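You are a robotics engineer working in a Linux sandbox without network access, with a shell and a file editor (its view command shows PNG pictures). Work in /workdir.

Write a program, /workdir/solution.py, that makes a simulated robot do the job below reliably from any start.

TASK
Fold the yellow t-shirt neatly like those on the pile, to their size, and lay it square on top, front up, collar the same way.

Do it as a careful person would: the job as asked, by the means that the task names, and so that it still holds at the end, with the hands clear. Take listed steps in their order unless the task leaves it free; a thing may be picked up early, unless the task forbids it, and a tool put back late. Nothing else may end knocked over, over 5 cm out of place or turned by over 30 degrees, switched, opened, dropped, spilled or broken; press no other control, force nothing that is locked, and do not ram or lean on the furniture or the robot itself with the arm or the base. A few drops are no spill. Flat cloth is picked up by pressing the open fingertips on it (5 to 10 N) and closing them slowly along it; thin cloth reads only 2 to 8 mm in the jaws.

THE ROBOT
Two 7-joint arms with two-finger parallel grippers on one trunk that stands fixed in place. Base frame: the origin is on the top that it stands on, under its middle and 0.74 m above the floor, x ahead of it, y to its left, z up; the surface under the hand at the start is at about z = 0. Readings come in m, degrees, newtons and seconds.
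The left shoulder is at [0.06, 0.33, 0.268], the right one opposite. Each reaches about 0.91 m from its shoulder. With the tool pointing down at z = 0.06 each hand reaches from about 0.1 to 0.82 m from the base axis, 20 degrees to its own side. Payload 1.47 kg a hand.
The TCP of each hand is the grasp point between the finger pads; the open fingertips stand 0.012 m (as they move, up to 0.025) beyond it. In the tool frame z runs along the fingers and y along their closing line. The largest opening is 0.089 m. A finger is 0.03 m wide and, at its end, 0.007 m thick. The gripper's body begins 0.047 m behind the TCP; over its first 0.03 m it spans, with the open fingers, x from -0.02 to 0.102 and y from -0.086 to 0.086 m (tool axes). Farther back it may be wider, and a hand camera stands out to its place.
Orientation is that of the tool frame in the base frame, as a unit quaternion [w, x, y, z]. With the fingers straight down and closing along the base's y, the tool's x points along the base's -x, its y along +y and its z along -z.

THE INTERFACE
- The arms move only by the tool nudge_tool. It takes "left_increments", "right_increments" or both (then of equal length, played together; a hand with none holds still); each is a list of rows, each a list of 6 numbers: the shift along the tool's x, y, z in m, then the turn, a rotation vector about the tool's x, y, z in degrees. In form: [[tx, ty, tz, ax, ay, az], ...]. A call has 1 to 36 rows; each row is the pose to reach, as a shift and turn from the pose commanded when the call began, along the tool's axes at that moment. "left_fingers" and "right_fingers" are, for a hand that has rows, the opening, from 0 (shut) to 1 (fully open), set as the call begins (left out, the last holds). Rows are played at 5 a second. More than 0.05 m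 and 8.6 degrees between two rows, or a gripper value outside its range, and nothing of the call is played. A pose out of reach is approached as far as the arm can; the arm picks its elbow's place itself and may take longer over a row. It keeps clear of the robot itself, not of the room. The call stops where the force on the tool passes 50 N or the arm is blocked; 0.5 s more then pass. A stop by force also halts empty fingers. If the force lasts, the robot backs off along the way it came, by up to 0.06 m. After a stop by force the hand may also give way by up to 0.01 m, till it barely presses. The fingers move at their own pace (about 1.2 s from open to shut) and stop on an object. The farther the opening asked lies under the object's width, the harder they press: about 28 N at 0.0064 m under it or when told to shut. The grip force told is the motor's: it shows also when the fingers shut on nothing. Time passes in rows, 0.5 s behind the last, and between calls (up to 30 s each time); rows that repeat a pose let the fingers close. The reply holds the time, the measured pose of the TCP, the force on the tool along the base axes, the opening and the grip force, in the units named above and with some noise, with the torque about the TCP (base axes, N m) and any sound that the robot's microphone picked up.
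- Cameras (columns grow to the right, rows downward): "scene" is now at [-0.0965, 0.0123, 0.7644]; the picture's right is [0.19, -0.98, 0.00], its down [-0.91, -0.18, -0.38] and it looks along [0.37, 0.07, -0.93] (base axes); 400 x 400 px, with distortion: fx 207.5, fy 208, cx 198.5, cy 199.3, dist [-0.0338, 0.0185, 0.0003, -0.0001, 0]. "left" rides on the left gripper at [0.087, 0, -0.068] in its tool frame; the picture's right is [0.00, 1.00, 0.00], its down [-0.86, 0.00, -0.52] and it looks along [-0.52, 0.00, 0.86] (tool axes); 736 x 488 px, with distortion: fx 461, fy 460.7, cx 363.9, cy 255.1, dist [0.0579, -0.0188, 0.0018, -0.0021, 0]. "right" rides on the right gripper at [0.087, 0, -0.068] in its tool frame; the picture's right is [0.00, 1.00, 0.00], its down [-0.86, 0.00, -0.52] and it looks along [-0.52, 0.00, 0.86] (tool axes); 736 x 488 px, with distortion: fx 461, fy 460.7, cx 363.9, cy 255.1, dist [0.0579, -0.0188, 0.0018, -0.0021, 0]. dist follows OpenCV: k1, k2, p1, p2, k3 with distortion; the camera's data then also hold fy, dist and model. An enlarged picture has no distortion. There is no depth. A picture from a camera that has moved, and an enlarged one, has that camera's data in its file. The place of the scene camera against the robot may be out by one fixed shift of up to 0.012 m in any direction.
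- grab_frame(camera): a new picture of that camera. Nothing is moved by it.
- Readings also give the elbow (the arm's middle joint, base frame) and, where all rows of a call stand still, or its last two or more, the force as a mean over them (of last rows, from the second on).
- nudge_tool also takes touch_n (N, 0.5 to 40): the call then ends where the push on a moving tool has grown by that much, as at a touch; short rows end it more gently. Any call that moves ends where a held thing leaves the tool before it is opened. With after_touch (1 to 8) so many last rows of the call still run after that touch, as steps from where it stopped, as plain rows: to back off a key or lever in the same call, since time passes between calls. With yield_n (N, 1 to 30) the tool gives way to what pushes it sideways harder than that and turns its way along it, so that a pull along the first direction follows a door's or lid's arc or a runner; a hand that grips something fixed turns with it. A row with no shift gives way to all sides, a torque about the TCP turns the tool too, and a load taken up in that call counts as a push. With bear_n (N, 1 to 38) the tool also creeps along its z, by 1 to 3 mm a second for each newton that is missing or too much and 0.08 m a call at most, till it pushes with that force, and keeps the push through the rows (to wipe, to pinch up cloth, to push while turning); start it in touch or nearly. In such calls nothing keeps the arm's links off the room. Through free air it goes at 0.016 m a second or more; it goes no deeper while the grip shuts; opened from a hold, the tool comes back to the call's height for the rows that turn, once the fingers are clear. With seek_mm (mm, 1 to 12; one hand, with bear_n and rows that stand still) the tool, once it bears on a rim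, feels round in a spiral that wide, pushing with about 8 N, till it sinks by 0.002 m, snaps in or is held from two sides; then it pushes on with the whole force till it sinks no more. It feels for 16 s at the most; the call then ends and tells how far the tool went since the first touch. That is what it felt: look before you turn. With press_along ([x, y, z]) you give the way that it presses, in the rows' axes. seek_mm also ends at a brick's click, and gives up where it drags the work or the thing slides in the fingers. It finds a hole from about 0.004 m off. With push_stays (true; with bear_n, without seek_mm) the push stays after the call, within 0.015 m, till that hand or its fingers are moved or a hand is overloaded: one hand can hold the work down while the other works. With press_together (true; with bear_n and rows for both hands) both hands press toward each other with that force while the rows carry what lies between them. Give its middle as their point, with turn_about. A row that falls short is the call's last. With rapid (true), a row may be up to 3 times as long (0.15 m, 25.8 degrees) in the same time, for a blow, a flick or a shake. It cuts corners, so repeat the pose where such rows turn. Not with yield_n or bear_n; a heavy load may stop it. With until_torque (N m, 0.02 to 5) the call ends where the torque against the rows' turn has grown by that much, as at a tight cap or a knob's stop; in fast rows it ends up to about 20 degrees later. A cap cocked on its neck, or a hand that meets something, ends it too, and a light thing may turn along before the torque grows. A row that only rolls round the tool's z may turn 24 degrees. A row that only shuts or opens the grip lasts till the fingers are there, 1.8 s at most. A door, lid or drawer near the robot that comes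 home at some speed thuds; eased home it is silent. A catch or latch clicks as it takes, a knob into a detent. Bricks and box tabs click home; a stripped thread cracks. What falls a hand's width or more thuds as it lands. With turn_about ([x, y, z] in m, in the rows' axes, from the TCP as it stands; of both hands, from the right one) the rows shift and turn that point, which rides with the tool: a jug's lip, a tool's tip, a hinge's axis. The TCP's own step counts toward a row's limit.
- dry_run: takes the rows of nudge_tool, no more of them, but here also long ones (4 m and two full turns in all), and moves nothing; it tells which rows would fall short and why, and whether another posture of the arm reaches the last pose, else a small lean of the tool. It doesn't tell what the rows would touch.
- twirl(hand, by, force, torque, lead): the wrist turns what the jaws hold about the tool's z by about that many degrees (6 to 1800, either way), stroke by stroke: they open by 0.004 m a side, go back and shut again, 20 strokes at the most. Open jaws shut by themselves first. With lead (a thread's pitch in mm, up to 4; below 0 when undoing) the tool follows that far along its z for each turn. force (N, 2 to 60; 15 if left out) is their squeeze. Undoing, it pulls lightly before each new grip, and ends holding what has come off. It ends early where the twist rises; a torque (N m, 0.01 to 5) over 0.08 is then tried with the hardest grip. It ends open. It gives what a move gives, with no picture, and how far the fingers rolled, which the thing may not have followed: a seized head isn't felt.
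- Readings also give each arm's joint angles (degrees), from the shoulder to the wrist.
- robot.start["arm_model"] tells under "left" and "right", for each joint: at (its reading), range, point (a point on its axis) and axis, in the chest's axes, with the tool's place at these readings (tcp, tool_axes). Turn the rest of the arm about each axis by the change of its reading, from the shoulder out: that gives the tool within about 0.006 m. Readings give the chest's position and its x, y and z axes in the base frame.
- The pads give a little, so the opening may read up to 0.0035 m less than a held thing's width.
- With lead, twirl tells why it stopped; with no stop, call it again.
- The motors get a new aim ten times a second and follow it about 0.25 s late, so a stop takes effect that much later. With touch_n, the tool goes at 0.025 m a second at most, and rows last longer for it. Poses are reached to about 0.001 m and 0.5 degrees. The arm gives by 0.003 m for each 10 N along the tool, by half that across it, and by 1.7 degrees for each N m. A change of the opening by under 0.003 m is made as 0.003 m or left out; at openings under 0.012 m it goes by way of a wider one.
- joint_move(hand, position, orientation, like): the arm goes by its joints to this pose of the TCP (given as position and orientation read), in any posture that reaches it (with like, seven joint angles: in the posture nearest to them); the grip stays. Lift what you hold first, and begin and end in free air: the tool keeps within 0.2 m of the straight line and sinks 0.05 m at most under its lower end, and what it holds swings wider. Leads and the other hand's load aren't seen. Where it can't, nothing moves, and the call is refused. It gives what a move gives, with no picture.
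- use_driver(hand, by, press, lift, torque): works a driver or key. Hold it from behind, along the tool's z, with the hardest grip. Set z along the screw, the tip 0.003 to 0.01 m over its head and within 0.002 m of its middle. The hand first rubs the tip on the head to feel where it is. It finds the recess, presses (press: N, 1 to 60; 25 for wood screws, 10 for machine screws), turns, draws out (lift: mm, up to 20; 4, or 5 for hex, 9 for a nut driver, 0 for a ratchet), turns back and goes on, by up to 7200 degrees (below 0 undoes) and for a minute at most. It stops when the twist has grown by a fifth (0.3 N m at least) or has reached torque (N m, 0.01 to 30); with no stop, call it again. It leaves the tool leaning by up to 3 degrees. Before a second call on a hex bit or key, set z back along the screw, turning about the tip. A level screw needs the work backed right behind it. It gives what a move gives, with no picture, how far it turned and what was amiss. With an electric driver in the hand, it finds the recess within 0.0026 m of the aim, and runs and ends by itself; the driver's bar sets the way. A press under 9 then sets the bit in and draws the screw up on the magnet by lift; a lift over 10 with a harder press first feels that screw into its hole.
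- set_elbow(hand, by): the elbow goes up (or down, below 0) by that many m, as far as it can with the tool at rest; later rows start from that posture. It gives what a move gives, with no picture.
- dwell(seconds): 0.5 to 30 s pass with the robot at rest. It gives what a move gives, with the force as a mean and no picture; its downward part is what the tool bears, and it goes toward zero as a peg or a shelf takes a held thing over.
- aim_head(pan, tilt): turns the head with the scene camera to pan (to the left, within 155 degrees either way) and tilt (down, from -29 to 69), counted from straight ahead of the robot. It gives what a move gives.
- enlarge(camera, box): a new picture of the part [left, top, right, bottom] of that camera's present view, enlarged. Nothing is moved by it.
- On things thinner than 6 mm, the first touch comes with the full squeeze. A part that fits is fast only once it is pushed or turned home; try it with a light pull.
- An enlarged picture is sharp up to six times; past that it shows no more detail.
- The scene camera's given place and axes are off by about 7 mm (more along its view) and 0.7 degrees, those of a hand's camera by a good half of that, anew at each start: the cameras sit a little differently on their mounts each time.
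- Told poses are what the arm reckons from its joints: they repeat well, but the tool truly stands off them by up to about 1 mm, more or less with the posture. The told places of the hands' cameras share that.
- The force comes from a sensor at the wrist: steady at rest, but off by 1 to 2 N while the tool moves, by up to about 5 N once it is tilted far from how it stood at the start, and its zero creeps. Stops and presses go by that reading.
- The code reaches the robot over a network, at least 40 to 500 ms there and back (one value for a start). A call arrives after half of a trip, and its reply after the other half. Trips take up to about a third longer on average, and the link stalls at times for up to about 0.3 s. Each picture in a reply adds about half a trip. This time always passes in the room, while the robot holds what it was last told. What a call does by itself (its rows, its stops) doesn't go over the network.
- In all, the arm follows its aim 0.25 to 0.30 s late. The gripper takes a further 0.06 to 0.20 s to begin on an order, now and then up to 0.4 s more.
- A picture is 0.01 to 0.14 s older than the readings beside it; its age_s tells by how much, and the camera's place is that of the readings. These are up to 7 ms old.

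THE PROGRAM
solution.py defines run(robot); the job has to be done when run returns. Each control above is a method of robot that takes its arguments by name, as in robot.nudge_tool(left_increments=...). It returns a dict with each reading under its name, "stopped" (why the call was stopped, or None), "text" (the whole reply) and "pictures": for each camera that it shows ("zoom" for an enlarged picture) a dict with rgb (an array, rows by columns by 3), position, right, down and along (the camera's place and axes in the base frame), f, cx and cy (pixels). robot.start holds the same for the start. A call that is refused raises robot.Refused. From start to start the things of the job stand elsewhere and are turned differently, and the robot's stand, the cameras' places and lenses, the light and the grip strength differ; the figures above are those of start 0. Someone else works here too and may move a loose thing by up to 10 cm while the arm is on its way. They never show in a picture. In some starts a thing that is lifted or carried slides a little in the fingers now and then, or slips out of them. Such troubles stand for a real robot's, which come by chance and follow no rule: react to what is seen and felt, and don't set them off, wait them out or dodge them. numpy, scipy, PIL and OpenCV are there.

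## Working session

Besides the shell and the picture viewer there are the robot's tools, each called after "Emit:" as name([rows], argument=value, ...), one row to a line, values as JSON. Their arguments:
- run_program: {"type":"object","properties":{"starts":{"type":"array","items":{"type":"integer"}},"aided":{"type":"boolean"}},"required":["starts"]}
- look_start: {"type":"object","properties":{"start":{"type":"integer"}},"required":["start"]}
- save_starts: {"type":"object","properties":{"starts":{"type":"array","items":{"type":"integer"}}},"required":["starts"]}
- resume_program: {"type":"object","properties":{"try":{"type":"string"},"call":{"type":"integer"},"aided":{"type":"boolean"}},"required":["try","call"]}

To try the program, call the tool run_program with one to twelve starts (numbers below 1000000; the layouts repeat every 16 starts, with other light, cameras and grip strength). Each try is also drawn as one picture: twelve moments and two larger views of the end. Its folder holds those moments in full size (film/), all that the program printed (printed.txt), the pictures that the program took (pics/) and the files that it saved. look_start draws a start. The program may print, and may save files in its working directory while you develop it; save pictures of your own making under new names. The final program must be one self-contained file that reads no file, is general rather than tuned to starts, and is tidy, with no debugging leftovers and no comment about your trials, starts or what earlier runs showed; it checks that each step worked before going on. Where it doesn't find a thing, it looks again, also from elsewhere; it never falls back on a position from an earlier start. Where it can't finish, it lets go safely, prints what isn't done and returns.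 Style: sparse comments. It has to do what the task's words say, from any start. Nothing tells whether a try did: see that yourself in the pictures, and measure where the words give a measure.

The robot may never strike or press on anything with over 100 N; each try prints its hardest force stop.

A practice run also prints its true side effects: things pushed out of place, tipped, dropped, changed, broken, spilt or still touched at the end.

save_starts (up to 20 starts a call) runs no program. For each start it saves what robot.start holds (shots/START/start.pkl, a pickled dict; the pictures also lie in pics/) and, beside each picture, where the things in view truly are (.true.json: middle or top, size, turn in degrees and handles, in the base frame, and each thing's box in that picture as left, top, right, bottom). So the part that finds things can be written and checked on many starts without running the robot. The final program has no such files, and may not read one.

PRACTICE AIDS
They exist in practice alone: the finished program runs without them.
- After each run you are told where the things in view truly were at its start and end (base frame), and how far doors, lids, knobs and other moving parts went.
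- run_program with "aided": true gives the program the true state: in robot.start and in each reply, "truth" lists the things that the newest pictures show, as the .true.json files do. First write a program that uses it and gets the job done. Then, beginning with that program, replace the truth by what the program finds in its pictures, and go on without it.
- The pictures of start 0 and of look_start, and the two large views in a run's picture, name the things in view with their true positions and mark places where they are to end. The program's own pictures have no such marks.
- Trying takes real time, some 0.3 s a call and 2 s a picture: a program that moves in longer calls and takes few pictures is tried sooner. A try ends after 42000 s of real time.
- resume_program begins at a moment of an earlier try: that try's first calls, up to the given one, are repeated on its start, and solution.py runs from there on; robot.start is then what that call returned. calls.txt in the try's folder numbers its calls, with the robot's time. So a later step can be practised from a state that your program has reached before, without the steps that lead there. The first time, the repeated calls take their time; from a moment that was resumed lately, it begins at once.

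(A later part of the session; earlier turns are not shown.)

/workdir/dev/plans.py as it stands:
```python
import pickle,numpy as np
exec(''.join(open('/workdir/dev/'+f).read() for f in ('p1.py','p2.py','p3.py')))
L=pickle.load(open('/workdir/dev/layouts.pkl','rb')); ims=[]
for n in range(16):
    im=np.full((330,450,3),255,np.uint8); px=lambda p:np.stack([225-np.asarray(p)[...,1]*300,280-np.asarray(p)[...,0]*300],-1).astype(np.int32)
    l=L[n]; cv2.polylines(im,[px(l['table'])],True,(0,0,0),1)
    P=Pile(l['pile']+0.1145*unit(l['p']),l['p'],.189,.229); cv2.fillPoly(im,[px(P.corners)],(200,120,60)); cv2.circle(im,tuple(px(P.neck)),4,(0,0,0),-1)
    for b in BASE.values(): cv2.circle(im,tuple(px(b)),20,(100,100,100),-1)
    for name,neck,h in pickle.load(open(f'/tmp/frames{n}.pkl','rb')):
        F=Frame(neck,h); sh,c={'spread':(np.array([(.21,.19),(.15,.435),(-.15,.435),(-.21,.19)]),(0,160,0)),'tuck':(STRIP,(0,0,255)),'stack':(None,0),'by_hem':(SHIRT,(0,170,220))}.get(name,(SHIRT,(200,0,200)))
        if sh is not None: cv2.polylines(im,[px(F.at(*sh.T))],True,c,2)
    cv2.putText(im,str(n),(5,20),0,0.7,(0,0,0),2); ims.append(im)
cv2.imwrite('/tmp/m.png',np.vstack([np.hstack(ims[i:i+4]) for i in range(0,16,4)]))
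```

View /tmp/m.png

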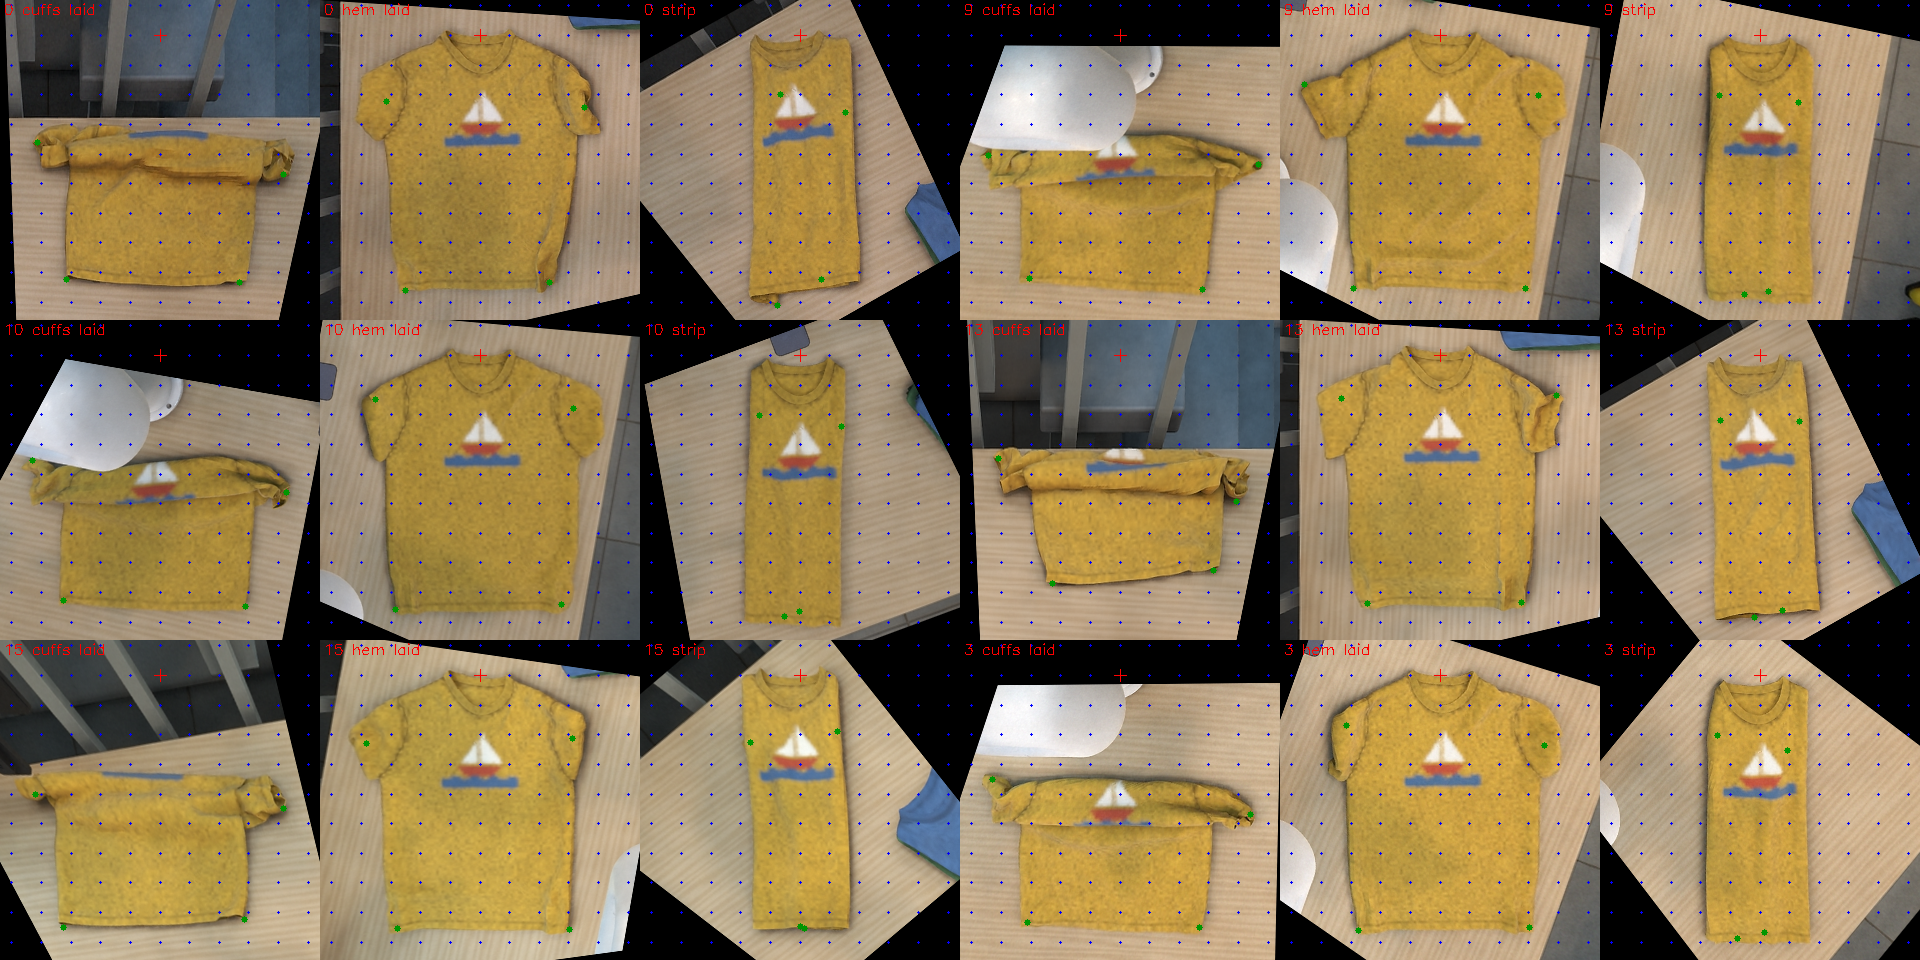

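```bash
cd /workdir/dev; python3 plans.py; grep -A8 -E "^(6|8|9|12|14|10|11) sim" /tmp/mock.txt | grep -v LEANS | cut -c1-200 | head -70
```

```text
6 sim 120 cpu 38
   STEP spread   PLAN cost 0.055 [ 0.296 -0.147  0.    85.427  0.214] {'left': -89, 'right': -89} [0.54 0.02] 30.0 1.0 crowd 0.003 cpu 1.3
   STEP by_hem   PLAN cost 0.159 [ 0.373 -0.076  0.    30.029  0.236] {'left': 0, 'right': 0} [0.26 0.1 ] 140.0 -1.0 crowd 0.005 cpu 1.4
   STEP tuck   PLAN cost 0.133 [ 0.441  0.049  0.    49.902  0.373] {'left': -89, 'right': -90} [0.46 0.  ] 60.0 1.0 crowd 0.001 cpu 1.1
   PLAN cost 0.128 [ 0.34  -0.07   0.    49.902  0.373] {'left': -89, 'right': -90} [ 0.4  -0.12] -120.0 -1.0 crowd 0.000 cpu 1.0
   STEP stack   PLAN cost 0.139 [  0.427  -0.063   0.    -29.835   0.139] {'left': 89, 'right': -89} [ 0.334 -0.436] 211.0 -1.0 crowd 0.000 cpu 0.0
done
7 sim 122 cpu 25
--
8 sim 122 cpu 28
   STEP spread   PLAN cost 0.010 [ 0.303 -0.203  0.    25.786  0.214] {'left': -89, 'right': -89} [ 0.3  -0.28] -170.0 -1.0 crowd 0.000 cpu 1.2
   STEP by_hem   PLAN cost 0.274 [ 0.491 -0.247  0.     9.549  0.236] {'left': 0, 'right': 0} [ 0.42 -0.44] -70.0 1.0 crowd 0.017 cpu 1.4
   STEP tuck   PLAN cost 0.142 [ 0.291 -0.303  0.    20.275  0.374] {'left': -89, 'right': -90} [ 0.38 -0.32] -160.0 -1.0 crowd 0.006 cpu 1.2
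   PLAN cost 0.120 [ 0.43  -0.253  0.    20.275  0.376] {'left': -89, 'right': -90} [ 0.5  -0.28] 20.0 1.0 crowd 0.000 cpu 1.2
   STEP stack   PLAN cost 0.141 [  0.452  -0.303   0.    -69.921   0.139] {'left': 90, 'right': -89} [0.412 0.072] 328.0 1.0 crowd 0.000 cpu 0.0
done
9 sim 130 cpu 33
   STEP spread   PLAN cost 0.100 [ 0.209 -0.176  0.    36.809  0.215] {'left': -90, 'right': -90} [ 0.26 -0.36] -180.0 -1.0 crowd 0.000 cpu 0.7
   STEP by_hem   PLAN cost 0.604 [ 0.453 -0.36   0.     0.     0.236] {'left': 0, 'right': 0} [ 0.4  -0.42] -80.0 1.0 crowd 0.031 cpu 1.4
   STEP tuck   PLAN cost 0.458 [ 0.293 -0.266  0.    10.198  0.372] {'left': -89, 'right': 89} [ 0.32 -0.26] -160.0 -1.0 crowd 0.006 cpu 1.0
   PLAN cost 0.445 [ 0.447 -0.237  0.    10.198  0.373] {'left': -89, 'right': 90} [ 0.46 -0.28] 20.0 1.0 crowd 0.002 cpu 1.0
   STEP stack   PLAN cost 0.483 [  0.404  -0.305   0.    -69.921   0.139] {'left': 89, 'right': -89} [0.322 0.11 ] 348.0 1.0 crowd 0.000 cpu 0.0
done
10 sim 128 cpu 26
   STEP spread   PLAN cost 0.031 [ 0.28   0.015  0.    31.94   0.213] {'left': -89, 'right': -90} [ 0.26 -0.3 ] -180.0 -1.0 crowd 0.000 cpu 0.6
   STEP by_hem   PLAN cost 0.628 [ 0.453 -0.299  0.     0.     0.236] {'left': 0, 'right': 0} [ 0.42 -0.28] -70.0 1.0 crowd 0.023 cpu 1.4
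   STEP tuck   PLAN cost 0.545 [ 0.291 -0.143  0.    20.275  0.374] {'left': -90, 'right': 89} [ 0.32 -0.08] -100.0 -1.0 crowd 0.013 cpu 0.9
   PLAN cost 0.519 [ 0.43  -0.093  0.    20.275  0.376] {'left': -89, 'right': 89} [ 0.36 -0.06] 60.0 1.0 crowd 0.005 cpu 1.0
   STEP stack   PLAN cost 0.488 [  0.338  -0.109   0.    -30.215   0.139] {'left': 90, 'right': -89} [0.379 0.296] 19.0 1.0 crowd 0.000 cpu 0.0
      FAULTS [0.    0.012 0.    0.    0.    0.    0.    0.    0.   ] {'l': [0.16, 0.29, 0.25, 109.0, -42.44, -15.07], 'r': [0.2, 0.16, 0.25, -71.0, -1.3, 3.78]} #50 {} rows=11 t=117.2 real=87 
done
11 sim 129 cpu 26
   STEP spread   PLAN cost 0.020 [ 0.305 -0.011  0.    19.773  0.212] {'left': 90, 'right': 90} [ 0.26 -0.36] -180.0 -1.0 crowd 0.000 cpu 0.7
   STEP by_hem   PLAN cost 0.649 [ 0.453 -0.36   0.     0.     0.236] {'left': 0, 'right': 0} [ 0.42 -0.38] -80.0 1.0 crowd 0.024 cpu 1.4
   STEP tuck   PLAN cost 0.556 [ 0.313 -0.226  0.    10.198  0.372] {'left': -90, 'right': 90} [ 0.34 -0.06] -90.0 -1.0 crowd 0.004 cpu 0.9
   PLAN cost 0.525 [ 0.467 -0.197  0.    10.198  0.373] {'left': -89, 'right': 90} [ 0.36 -0.04] 60.0 1.0 crowd 0.005 cpu 0.9
   STEP stack   PLAN cost 0.513 [  0.335  -0.092   0.    -30.215   0.139] {'left': 90, 'right': -89} [0.391 0.329] 2.0 1.0 crowd 0.000 cpu 0.0
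done
12 sim 135 cpu 32
      FAULTS [0.    0.    0.    0.    0.    0.    0.041 0.    0.   ] {'l': [0.39, 0.04, 0.28, -180.0, 0.0, 0.0], 'r': [0.42, -0.33, 0.24, -175.69, 0.19, 3.22]} #1 {} rows=3 t=1.3 real=113 
   STEP spread   PLAN cost 0.081 [ 0.266 -0.051  0.    36.301  0.216] {'left': -89, 'right': -90} [ 0.2 -0.3] -180.0 -1.0 crowd 0.000 cpu 0.6
   STEP by_hem   PLAN cost 0.917 [ 0.393 -0.299  0.     0.     0.236] {'left': 0, 'right': 0} [ 0.36 -0.4 ] -80.0 1.0 crowd 0.029 cpu 1.4
   STEP tuck   PLAN cost 0.767 [ 0.253 -0.246  0.    10.198  0.372] {'left': -89, 'right': 90} [ 0.28 -0.38] -180.0 -1.0 crowd 0.003 cpu 1.0
   PLAN cost 0.681 [ 0.407 -0.217  0.    10.198  0.373] {'left': -90, 'right': 90} [ 0.42 -0.38] 0.0 1.0 crowd 0.003 cpu 1.0
   STEP stack   PLAN cost 0.702 [  0.363  -0.385   0.    -90.017   0.138] {'left': 90, 'right': -90} [0.371 0.28 ] 2.0 1.0 crowd 0.000 cpu 0.0
      FAULTS [0.001 0.015 0.    0.    0.    0.    0.    0.    0.002] {'l': [0.16, 0.34, 0.25, 50.52, -40.62, 18.37], 'r': [0.16, 0.2, 0.25, -76.52, 3.31, 8.61]} #55 {} rows=20 t=126.7 real=145 
--
14 sim 127 cpu 36
   STEP spread   PLAN cost 0.011 [ 0.287 -0.151  0.    32.799  0.216] {'left': -89, 'right': -89} [ 0.28 -0.32] -170.0 -1.0 crowd 0.000 cpu 0.8
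   STEP by_hem   PLAN cost 0.388 [ 0.471 -0.287  0.     9.549  0.236] {'left': 0, 'right': 0} [ 0.46 -0.44] -70.0 1.0 crowd 0.005 cpu 1.4
      FAULTS [0.041 0.    0.    0.    0.    0.    0.    0.    0.   ] {'l': [0.57, -0.4, 0.02, -70.0, 32.91, -48.5], 'r': [0.35, -0.48, 0.02, -70.0, -0.01, 0.0]} #25 {} rows=8 t=60.7 real=197 
      FAULTS [0.008 0.    0.    0.    0.    0.    0.    0.    0.   ] {'l': [0.57, -0.4, 0.06, -70.0, 34.14, -50.71], 'r': [0.35, -0.48, 0.06, -70.0, -0.01, 0.0]} #26 {} rows=3 t=62.0 real=197 
   STEP tuck   PLAN cost 0.244 [ 0.328 -0.306  0.    20.275  0.371] {'left': -90, 'right': -90} [ 0.36 -0.3 ] -160.0 -1.0 crowd 0.006 cpu 1.0
   PLAN cost 0.221 [ 0.474 -0.253  0.    20.275  0.374] {'left': -90, 'right': 89} [ 0.46 -0.24] 30.0 1.0 crowd 0.002 cpu 1.0
   STEP stack   PLAN cost 0.241 [  0.413  -0.273   0.    -60.147   0.139] {'left': 90, 'right': -90} [0.356 0.114] 23.0 1.0 crowd 0.000 cpu 0.0
```

View /tmp/m.png

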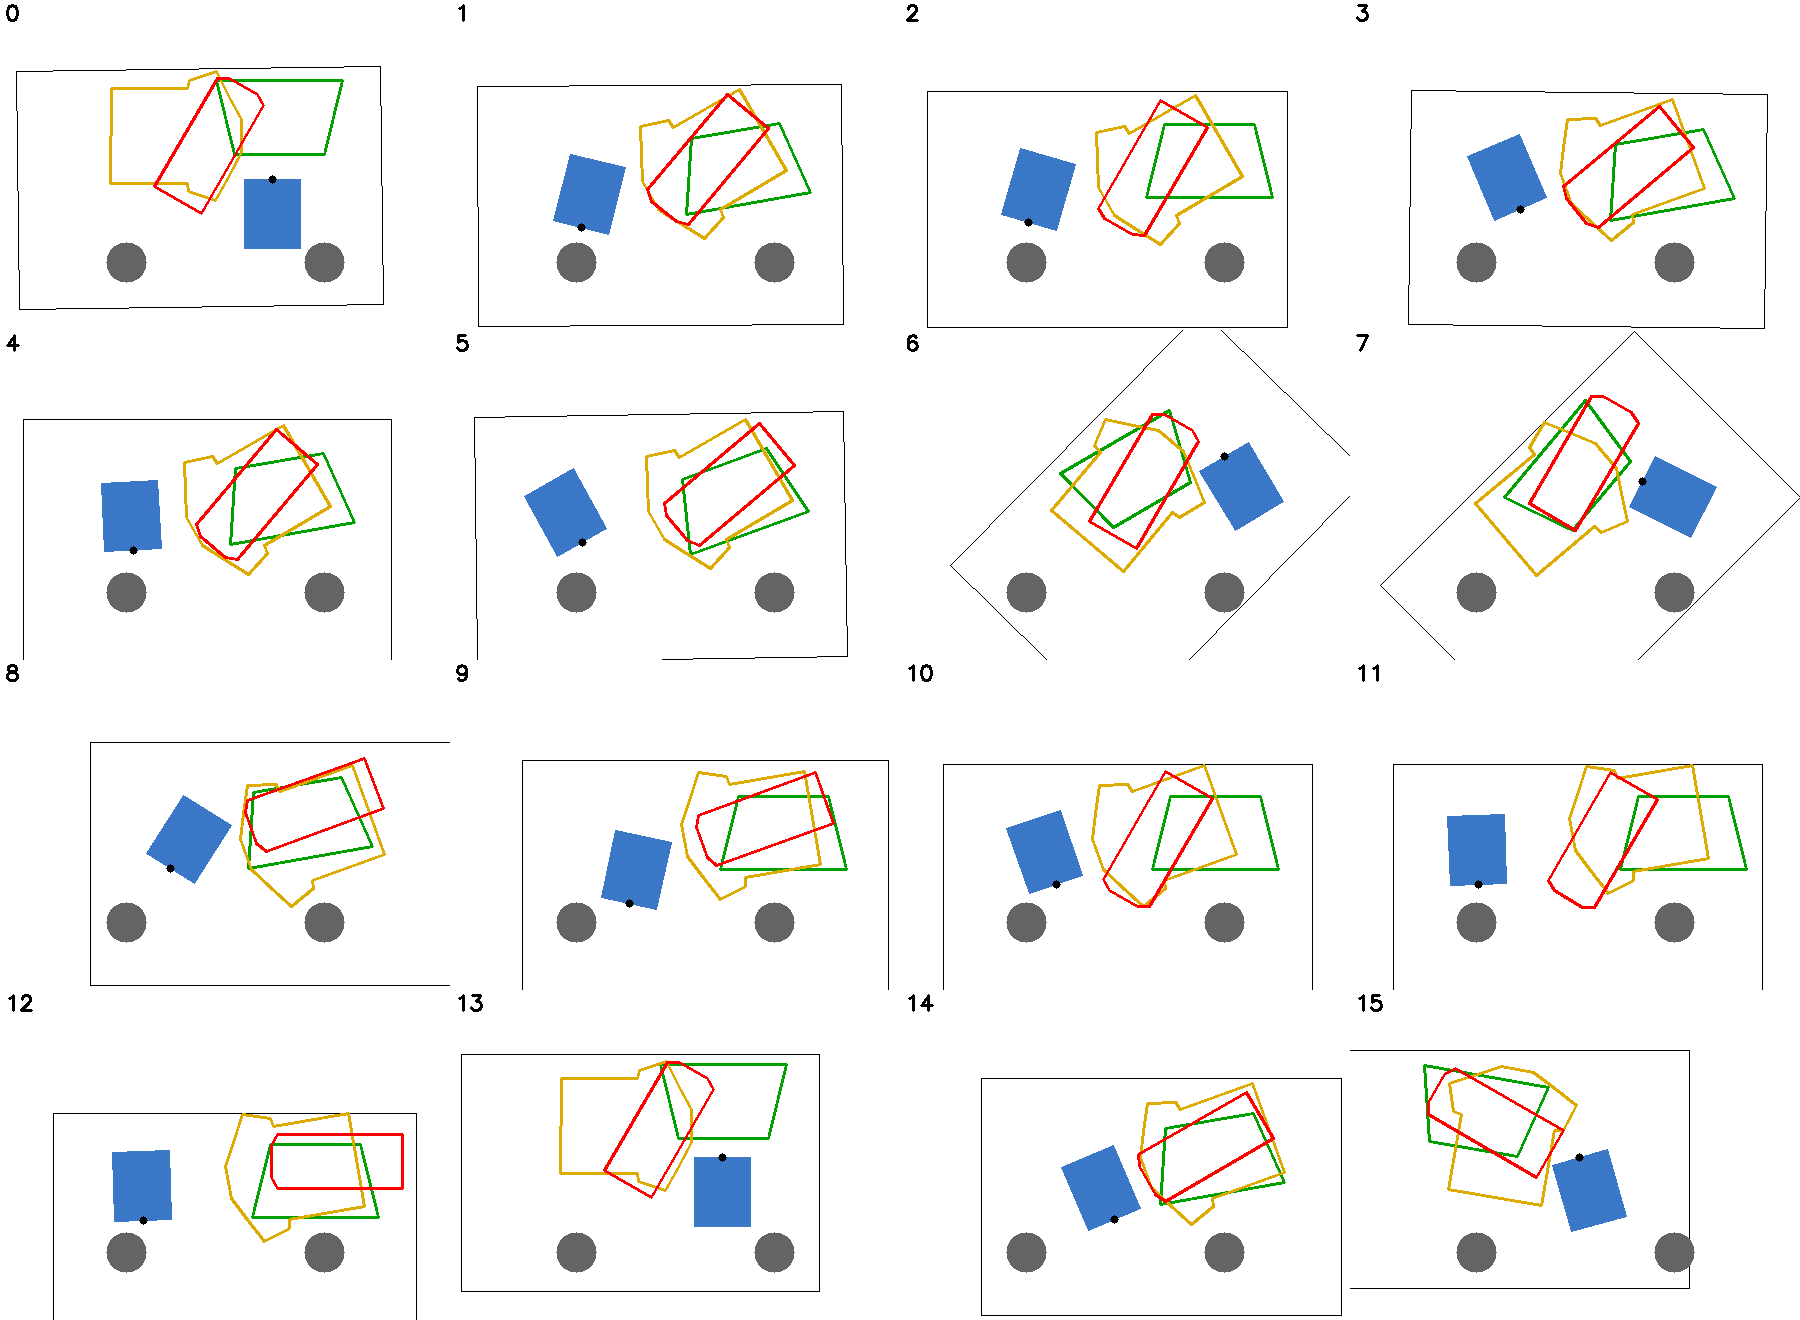

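```bash
cd /workdir; for n in 14 6; do awk '/STEP stack/,/== end/' runs/015_start$n/log.txt | cut -c1-150 | grep -v SHORT | head -52; echo; done
```

```text
STEP stack
PLAN cost 0.286 [  0.423  -0.3     0.    -70.346   0.132] {'left': 89, 'right': -89} [0.358 0.114] 20.87221843262995 1.0 crowd 0.000 cpu 0.0
#100 joint_move right t=214.9 real=3588 
   l 0.399 0.300 0.330 h-70 l(0,0) F[-0.1, -0.6, -0.2] w0.0252 g0 q[5, -26, 0, 121, 0, 85, -65] sw0.00 ex-0.02
   r 0.361 -0.322 0.126 h-159 l(1,1) F[0.7, 0.2, -0.6] w0.0248 g0 q[-31, -33, 32, 156, 23, 53, 141] sw0.09 ex-0.03
#101 {} rows=15 t=219.7 real=3602 
   l 0.486 -0.277 0.129 h19 l(6,-8) F[-0.2, -0.4, -0.5] w0.0252 g0 q[46, 55, 18, 50, -17, 65, 80] sw0.02 ex0.23
   r 0.361 -0.322 0.126 h-159 l(1,1) F[0.8, 0.1, -0.4] w0.0248 g0 q[-31, -33, 32, 156, 23, 53, 141] sw0.09 ex-0.03
#102 set_elbow right t=221.0 real=3606 
   l 0.486 -0.277 0.128 h19 l(6,-8) F[-0.2, -0.8, -0.6] w0.0252 g0 q[46, 55, 18, 50, -17, 65, 80] sw0.02 ex0.23
   r 0.361 -0.322 0.126 h-159 l(1,1) F[0.7, -0.2, -0.4] w0.0248 g0 q[-22, -31, 23, 157, 16, 51, 147] sw0.06 ex-0.03
#103 {'left_fingers': 0.67, 'right_fingers': 0.67} rows=6 t=223.8 real=3638 
   l 0.485 -0.279 0.017 h3 l(16,1) F[0.0, -0.5, -0.5] w0.0603 g0 q[54, 66, 11, 48, -28, 61, 74] sw0.02 ex0.22
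   r 0.361 -0.322 0.016 h-159 l(13,5) F[0.9, 0.3, -0.1] w0.0601 g0 q[-4, -11, 13, 172, 46, 8, 123] sw0.01 ex0.05
#105 {'bear_n': 8} rows=4 t=225.8 real=3683 
   l 0.489 -0.279 0.005 h3 l(16,1) F[-0.7, 0.1, 1.7] w0.0603 g0 q[54, 67, 11, 47, -28, 60, 74] sw0.02 ex0.22
   r 0.363 -0.321 0.006 h-159 l(13,5) F[0.9, -0.1, 0.8] w0.0601 g0 q[0, -7, 11, 170, 53, 4, 117] sw0.01 ex0.07
#106 {'bear_n': 8} rows=4 t=227.9 real=3748 
   l 0.491 -0.280 0.004 h3 l(16,1) F[-1.1, -1.2, 7.0] w0.0596 g2 q[54, 68, 11, 46, -27, 60, 73] sw0.02 ex0.22
   r 0.365 -0.320 0.003 h-159 l(13,5) F[-1.4, -0.2, 11.5] w0.0608 g3 q[2, -5, 9, 169, 57, 3, 114] sw0.01 ex0.08
#107 {'bear_n': 8, 'left_fingers': 0.0, 'right_fingers': 0.0} rows=1 t=230.8 real=3865 
   l 0.491 -0.281 0.008 h3 l(16,1) F[-0.4, -2.2, 8.6] w0.0071 g19 q[54, 68, 11, 46, -27, 60, 73] sw0.02 ex0.22
   r 0.366 -0.320 0.006 h-160 l(14,5) F[-1.1, 0.6, 13.1] w0.0069 g23 q[0, -7, 10, 170, 53, 4, 117] sw0.01 ex0.08
#108 {} rows=19 t=236.2 real=4143 
   l 0.387 -0.133 0.295 h35 l(-3,-2) F[-1.2, -1.3, -0.7] w0.0064 g17 q[37, 18, 20, 79, -3, 82, 91] sw0.02 ex0.16
   r 0.299 -0.235 0.301 h-128 l(-9,5) F[1.5, 0.8, -0.1] w0.0064 g22 q[-11, -39, 17, 131, 16, 95, 129] sw0.08 ex-0.08
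#109 set_elbow right t=237.5 real=4242 
   l 0.386 -0.134 0.295 h34 l(-3,-2) F[-0.8, -1.3, -0.5] w0.0064 g17 q[37, 19, 20, 79, -3, 82, 91] sw0.02 ex0.16
   r 0.299 -0.235 0.300 h-128 l(-9,6) F[1.0, 0.8, -0.3] w0.0064 g22 q[3, -37, 7, 132, 11, 92, 137] sw0.03 ex-0.08
#110 {} rows=5 t=239.6 real=4405 
   l 0.297 -0.029 0.301 h59 l(-1,-3) F[-0.6, -1.0, -0.5] w0.0064 g17 q[34, -11, 18, 113, 6, 76, 110] sw0.02 ex0.04
   r 0.259 -0.155 0.301 h-104 l(-8,2) F[0.5, 0.7, -0.6] w0.0064 g22 q[14, -38, 14, 132, 13, 92, 128] sw0.06 ex-0.08
#111 set_elbow right t=240.7 real=4490 
   l 0.297 -0.029 0.302 h59 l(-1,-3) F[-0.5, -1.1, -0.7] w0.0064 g17 q[34, -11, 18, 112, 6, 76, 110] sw0.02 ex0.04
   r 0.259 -0.156 0.301 h-104 l(-8,2) F[0.5, 0.6, -0.7] w0.0064 g22 q[14, -38, 14, 132, 13, 92, 128] sw0.06 ex-0.08
#112 {} rows=7 t=242.9 real=4642 
   l 0.157 0.108 0.304 h94 l(-13,4) F[0.3, -1.2, -0.5] w0.0064 g17 q[28, -39, 18, 131, 17, 99, 137] sw0.09 ex-0.08
   r 0.204 -0.015 0.303 h-66 l(-2,5) F[0.5, 0.5, -0.3] w0.0064 g22 q[27, -34, 26, 128, 19, 79, 112] sw0.09 ex-0.06
#113 {} rows=3 t=244.3 real=4739 
   l 0.157 0.107 0.304 h94 l(-13,4) F[0.1, -0.9, -0.7] w0.0064 g17 q[28, -39, 18, 131, 17, 99, 137] sw0.09 ex-0.08
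   r 0.204 -0.015 0.303 h-66 l(-2,5) F[0.5, 0.4, -0.2] w0.0064 g22 q[27, -33, 25, 128, 19, 79, 112] sw0.09 ex-0.06
#116 set_elbow left t=246.8 real=4880 
   l 0.157 0.107 0.304 h94 l(-13,4) F[-0.1, -1.0, -0.5] w0.0064 g17 q[40, -37, 11, 131, 13, 97, 143] sw0.05 ex-0.05
   r 0.204 -0.015 0.303 h-66 l(-2,5) F[0.5, 0.5, -0.2] w0.0064 g22 q[27, -34, 25, 128, 19, 79, 112] sw0.09 ex-0.06
#117 set_elbow right t=248.0 real=4944 
   l 0.157 0.107 0.304 h94 l(-13,4) F[-0.2, -1.1, -0.5] w0.0064 g17 q[40, -37, 11, 131, 13, 97, 143] sw0.05 ex-0.05
   r 0.204 -0.015 0.303 h-66 l(-2,6) F[0.3, 0.6, -0.3] w0.0064 g22 q[39, -31, 17, 129, 13, 77, 118] sw0.06 ex-0.04
#118 {} rows=9 t=250.6 real=5061 
   l 0.174 0.114 0.226 h95 l(-11,5) F[-0.5, -0.5, -0.7] w0.0064 g16 q[40, -38, 12, 144, 12, 84, 141] sw0.05 ex-0.06
   r 0.221 -0.009 0.226 h-66 l(-2,6) F[0.4, 0.3, -0.6] w0.0064 g22 q[38, -28, 18, 139, 15, 64, 115] sw0.05 ex-0.02
#119 set_elbow left t=251.8 real=5088 
   l 0.174 0.114 0.226 h95 l(-10,5) F[-0.3, -0.7, -0.6] w0.0064 g16 q[40, -38, 12, 144, 12, 84, 141] sw0.05 ex-0.06

STEP stack
PLAN cost 0.134 [  0.437  -0.06    0.    -30.195   0.13 ] {'left': 90, 'right': -90} [ 0.336 -0.441] 212.00932492331034 -1.0 crowd 0.000 cpu 0.0
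#84 joint_move left t=175.9 real=3292 
   l 0.470 -0.004 0.126 h60 l(0,0) F[0.2, 0.1, 0.0] w0.0248 g0 q[36, 15, 2, 110, -1, 53, 99] sw0.00 ex0.16
   r 0.401 -0.329 0.330 h-31 l(-0,0) F[0.2, 0.1, -0.2] w0.0248 g0 q[0, -26, 0, 121, 0, 85, 30] sw0.00 ex-0.02
#85 joint_move right t=180.0 real=3300 
   l 0.470 -0.004 0.126 h60 l(0,0) F[0.1, 0.2, 0.2] w0.0248 g0 q[36, 15, 2, 110, -1, 53, 99] sw0.00 ex0.16
   r 0.405 -0.116 0.126 h-120 l(0,-0) F[0.5, 0.3, -0.3] w0.0248 g0 q[3, -6, 28, 137, 4, 48, 148] sw0.02 ex0.07
#86 {'left_fingers': 0.67, 'right_fingers': 0.67} rows=6 t=182.1 real=3311 
   l 0.469 -0.003 0.016 h60 l(-0,-0) F[0.1, 0.1, 0.2] w0.0596 g0 q[36, 26, 2, 114, -1, 38, 100] sw0.01 ex0.20
   r 0.403 -0.116 0.016 h-120 l(-0,-0) F[0.5, 0.2, -0.1] w0.0600 g0 q[4, 9, 26, 142, -8, 29, 158] sw0.02 ex0.15
#88 {'bear_n': 8} rows=4 t=184.0 real=3344 
   l 0.469 -0.004 0.004 h60 l(-0,-0) F[0.1, 0.3, 0.7] w0.0596 g0 q[36, 28, 2, 114, -1, 37, 100] sw0.01 ex0.21
   r 0.403 -0.116 0.003 h-120 l(0,-0) F[0.9, -0.1, 1.8] w0.0600 g0 q[5, 12, 25, 142, -11, 27, 160] sw0.03 ex0.17
#89 {'bear_n': 8} rows=4 t=185.6 real=3391 
   l 0.470 -0.005 0.000 h60 l(-0,-0) F[-0.7, 0.9, 7.4] w0.0605 g2 q[36, 28, 2, 114, -1, 36, 99] sw0.01 ex0.21
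   r 0.404 -0.116 0.002 h-120 l(0,-0) F[-0.8, -1.5, 8.5] w0.0605 g1 q[5, 12, 25, 142, -11, 26, 160] sw0.03 ex0.17
#90 {'bear_n': 8, 'left_fingers': 0.0, 'right_fingers': 0.0} rows=1 t=188.2 real=3491 
   l 0.470 -0.006 0.005 h60 l(-0,-0) F[0.9, 0.0, 7.8] w0.0076 g22 q[36, 28, 2, 114, -1, 37, 100] sw0.01 ex0.21
   r 0.405 -0.115 0.006 h-120 l(0,0) F[0.4, 0.1, 8.0] w0.0069 g23 q[5, 11, 25, 142, -10, 27, 159] sw0.03 ex0.16
#91 {} rows=19 t=193.0 real=3662 
   l 0.463 -0.286 0.296 h102 l(14,-14) F[0.8, -0.7, -0.2] w0.0069 g20 q[57, 40, 1, 51, -5, 69, 161] sw0.00 ex0.18
   r 0.531 -0.394 0.298 h-58 l(-4,5) F[-0.4, 0.9, -0.5] w0.0064 g21 q[-5, 3, -4, 96, 5, 84, 46] sw0.00 ex0.13
#92 {} rows=3 t=194.3 real=3710 
   l 0.462 -0.286 0.296 h102 l(14,-15) F[0.6, -0.6, -0.2] w0.0069 g20 q[57, 40, 1, 51, -5, 68, 161] sw0.00 ex0.18
   r 0.530 -0.394 0.298 h-58 l(-4,5) F[-0.7, 0.9, -0.9] w0.0064 g22 q[-5, 3, -4, 96, 4, 84, 46] sw0.00 ex0.13
#95 {} rows=22 t=200.6 real=3978 
   l 0.303 -0.387 0.063 h89 l(3,-11) F[1.3, -0.6, 0.3] w0.0069 g20 q[68, 60, 5, 50, -4, 57, 161] sw0.01 ex0.16
   r 0.370 -0.496 0.064 h-58 l(-2,6) F[-0.4, 1.0, -0.1] w0.0064 g21 q[-14, -4, -15, 147, 3, 42, 24] sw0.01 ex0.08
#96 {'left_fingers': 0.36, 'right_fingers': 0.36} rows=1 t=202.0 real=4099 
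   l 0.303 -0.386 0.063 h89 l(3,-11) F[0.0, 0.0, 0.3] w0.0320 g0 q[68, 60, 5, 50, -4, 57, 161] sw0.01 ex0.16
   r 0.370 -0.496 0.064 h-58 l(-2,6) F[0.3, 0.0, -0.3] w0.0324 g0 q[-14, -5, -15, 147, 3, 42, 24] sw0.01 ex0.08
#97 {} rows=3 t=203.5 real=4208 
   l 0.282 -0.399 0.082 h87 l(3,-13) F[-0.2, 0.2, 0.1] w0.0320 g0 q[70, 58, 5, 52, -4, 56, 161] sw0.01 ex0.15
   r 0.350 -0.510 0.083 h-58 l(-2,6) F[0.5, 0.2, -0.2] w0.0324 g0 q[-17, -9, -17, 148, 1, 46, 22] sw0.02 ex0.05
#98 {} rows=2 t=204.8 real=4272 
   l 0.282 -0.399 0.150 h87 l(4,-14) F[-0.2, -0.1, -0.6] w0.0320 g0 q[70, 54, 5, 49, -4, 61, 161] sw0.01 ex0.14
   r 0.350 -0.509 0.150 h-58 l(-2,6) F[0.3, 0.1, -0.4] w0.0324 g0 q[-17, -17, -16, 142, 0, 59, 25] sw0.03 ex0.02
#99 joint_move left t=207.4 real=4280 
   l 0.355 0.160 0.330 h60 l(0,0) F[0.2, 0.4, 0.3] w0.0320 g0 q[28, -26, 1, 121, 0, 84, 89] sw0.00 ex-0.02
   r 0.350 -0.509 0.150 h-57 l(-2,6) F[0.3, 0.0, -0.3] w0.0324 g0 q[-17, -17, -16, 142, 0, 59, 25] sw0.03 ex0.02
#100 joint_move right t=209.1 real=4287 
   l 0.355 0.160 0.330 h60 l(-0,-0) F[0.4, 0.1, 0.3] w0.0320 g0 q[28, -26, 1, 121, 0, 85, 89] sw0.00 ex-0.01
   r 0.400 -0.330 0.330 h-57 l(0,0) F[0.5, 0.1, -0.6] w0.0324 g0 q[0, -26, 0, 121, 0, 85, 57] sw0.00 ex-0.02
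== end call 102 {'name': 'yellow t-shirt', 'centre': [0.392, -0.406, 0.058], 'corners': [[0.366, -0.521, 0.059], [0.532, -0.411, 0.048], [0.423, -0.28
```

```bash
cd /workdir; ls runs/015_start8/film runs/015_start8/pics | head -60 | tr '\n' ' '; python3 dev/rect.py 015 "8:hem laid" -c 1 -w 700 -o /tmp/m.png; for n in 9 10 12 14; do echo; awk '/STEP by_hem/,/== hem laid/' runs/015_start$n/log.txt | grep -B3 "left_fingers': 0.56" | head -3| cut -c1-150; done; awk '/STEP by_hem/,/== hem laid/' runs/014_start8/log.txt | grep -B3 "left_fingers': 0.56" | head -3| cut -c1-150
```

```text
runs/015_start8/film: 00_0s.png 01_13s.png 02_23s.png 03_36s.png 04_41s.png 05_62s.png 06_77s.png 07_96s.png 08_107s.png 09_129s.png 10_145s.png 11_155s.png  runs/015_start8/pics: 000_left.json 000_left.png 000_right.json 000_right.png 000_scene.json 000_scene.png 007_scene.json 007_scene.png 010_zoom.json 010_zoom.png 011_zoom.json 011_zoom.png 014_zoom.json 014_zoom.png 015_zoom.json 015_zoom.png 020_scene.json 020_scene.png 021_scene.json 021_scene.png 022_zoom.json 022_zoom.png 023_zoom.json 023_zoom.png 025_right.json 025_right.png 032_scene.json 032_scene.png 047_scene.json 047_scene.png 048_zoom.json 048_zoom.png 049_zoom.json 049_zoom.png 054_scene.json 054_scene.png 088_scene.json 088_scene.png 089_zoom.json 089_zoom.png 090_zoom.json 090_zoom.png 100_scene.json 100_scene.png 
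#66 {} rows=6 t=125.8 real=2047 
   l 0.518 -0.399 0.018 h-81 l(22,-36) F[-5.3, -0.8, -0.1] w0.0036 g28 q[47, 76, 20, 47, -37, 17, -3] sw0.04 ex0.25
   r 0.283 -0.441 0.018 h-80 l(-1,0) F[5.5, 1.4, 0.2] w0.0043 g8 q[0, -21, -32, 171, -24, 29, 69] sw0.05 ex-0.00

#68 {} rows=4 t=118.3 real=2236 
   l 0.519 -0.279 0.017 h-81 l(7,-10) F[-6.8, 0.3, -0.8] w0.0037 g28 q[52, 65, 0, 50, 0, 52, -28] sw0.00 ex0.24
   r 0.280 -0.323 0.018 h-81 l(-0,-0) F[7.7, 1.9, 0.3] w0.0037 g28 q[7, -27, -8, 178, -8, 29, 88] sw0.02 ex-0.03

#67 {} rows=4 t=130.7 real=2363 
   l 0.473 -0.300 0.015 h-81 l(6,-8) F[-4.0, -0.7, -0.2] w0.0036 g28 q[56, 64, 0, 50, 0, 54, -23] sw0.00 ex0.22
   r 0.245 -0.341 0.018 h-80 l(-5,-1) F[3.8, 1.1, -0.2] w0.0040 g28 q[9, -33, -18, 180, -18, 38, 88] sw0.04 ex-0.06

#72 {} rows=9 t=147.3 real=2729 
   l 0.567 -0.381 0.018 h-70 l(30,-42) F[-3.8, -1.9, -0.1] w0.0036 g28 q[49, 78, 6, 48, -26, 2, 3] sw0.02 ex0.25
   r 0.352 -0.461 0.018 h-70 l(0,-0) F[3.8, 1.6, 0.0] w0.0036 g28 q[0, -5, -24, 159, -5, 25, 50] sw0.01 ex0.08
#68 {} rows=8 t=116.1 real=2017 
   l 0.521 -0.403 0.019 h-71 l(24,-38) F[-2.4, -1.6, 0.8] w0.0040 g28 q[54, 75, 5, 50, -10, 9, -6] sw0.01 ex0.23
   r 0.320 -0.476 0.018 h-70 l(-0,0) F[3.3, 1.5, 0.1] w0.0036 g28 q[8, -11, -41, 163, -16, 26, 52] sw0.04 ex0.05
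```

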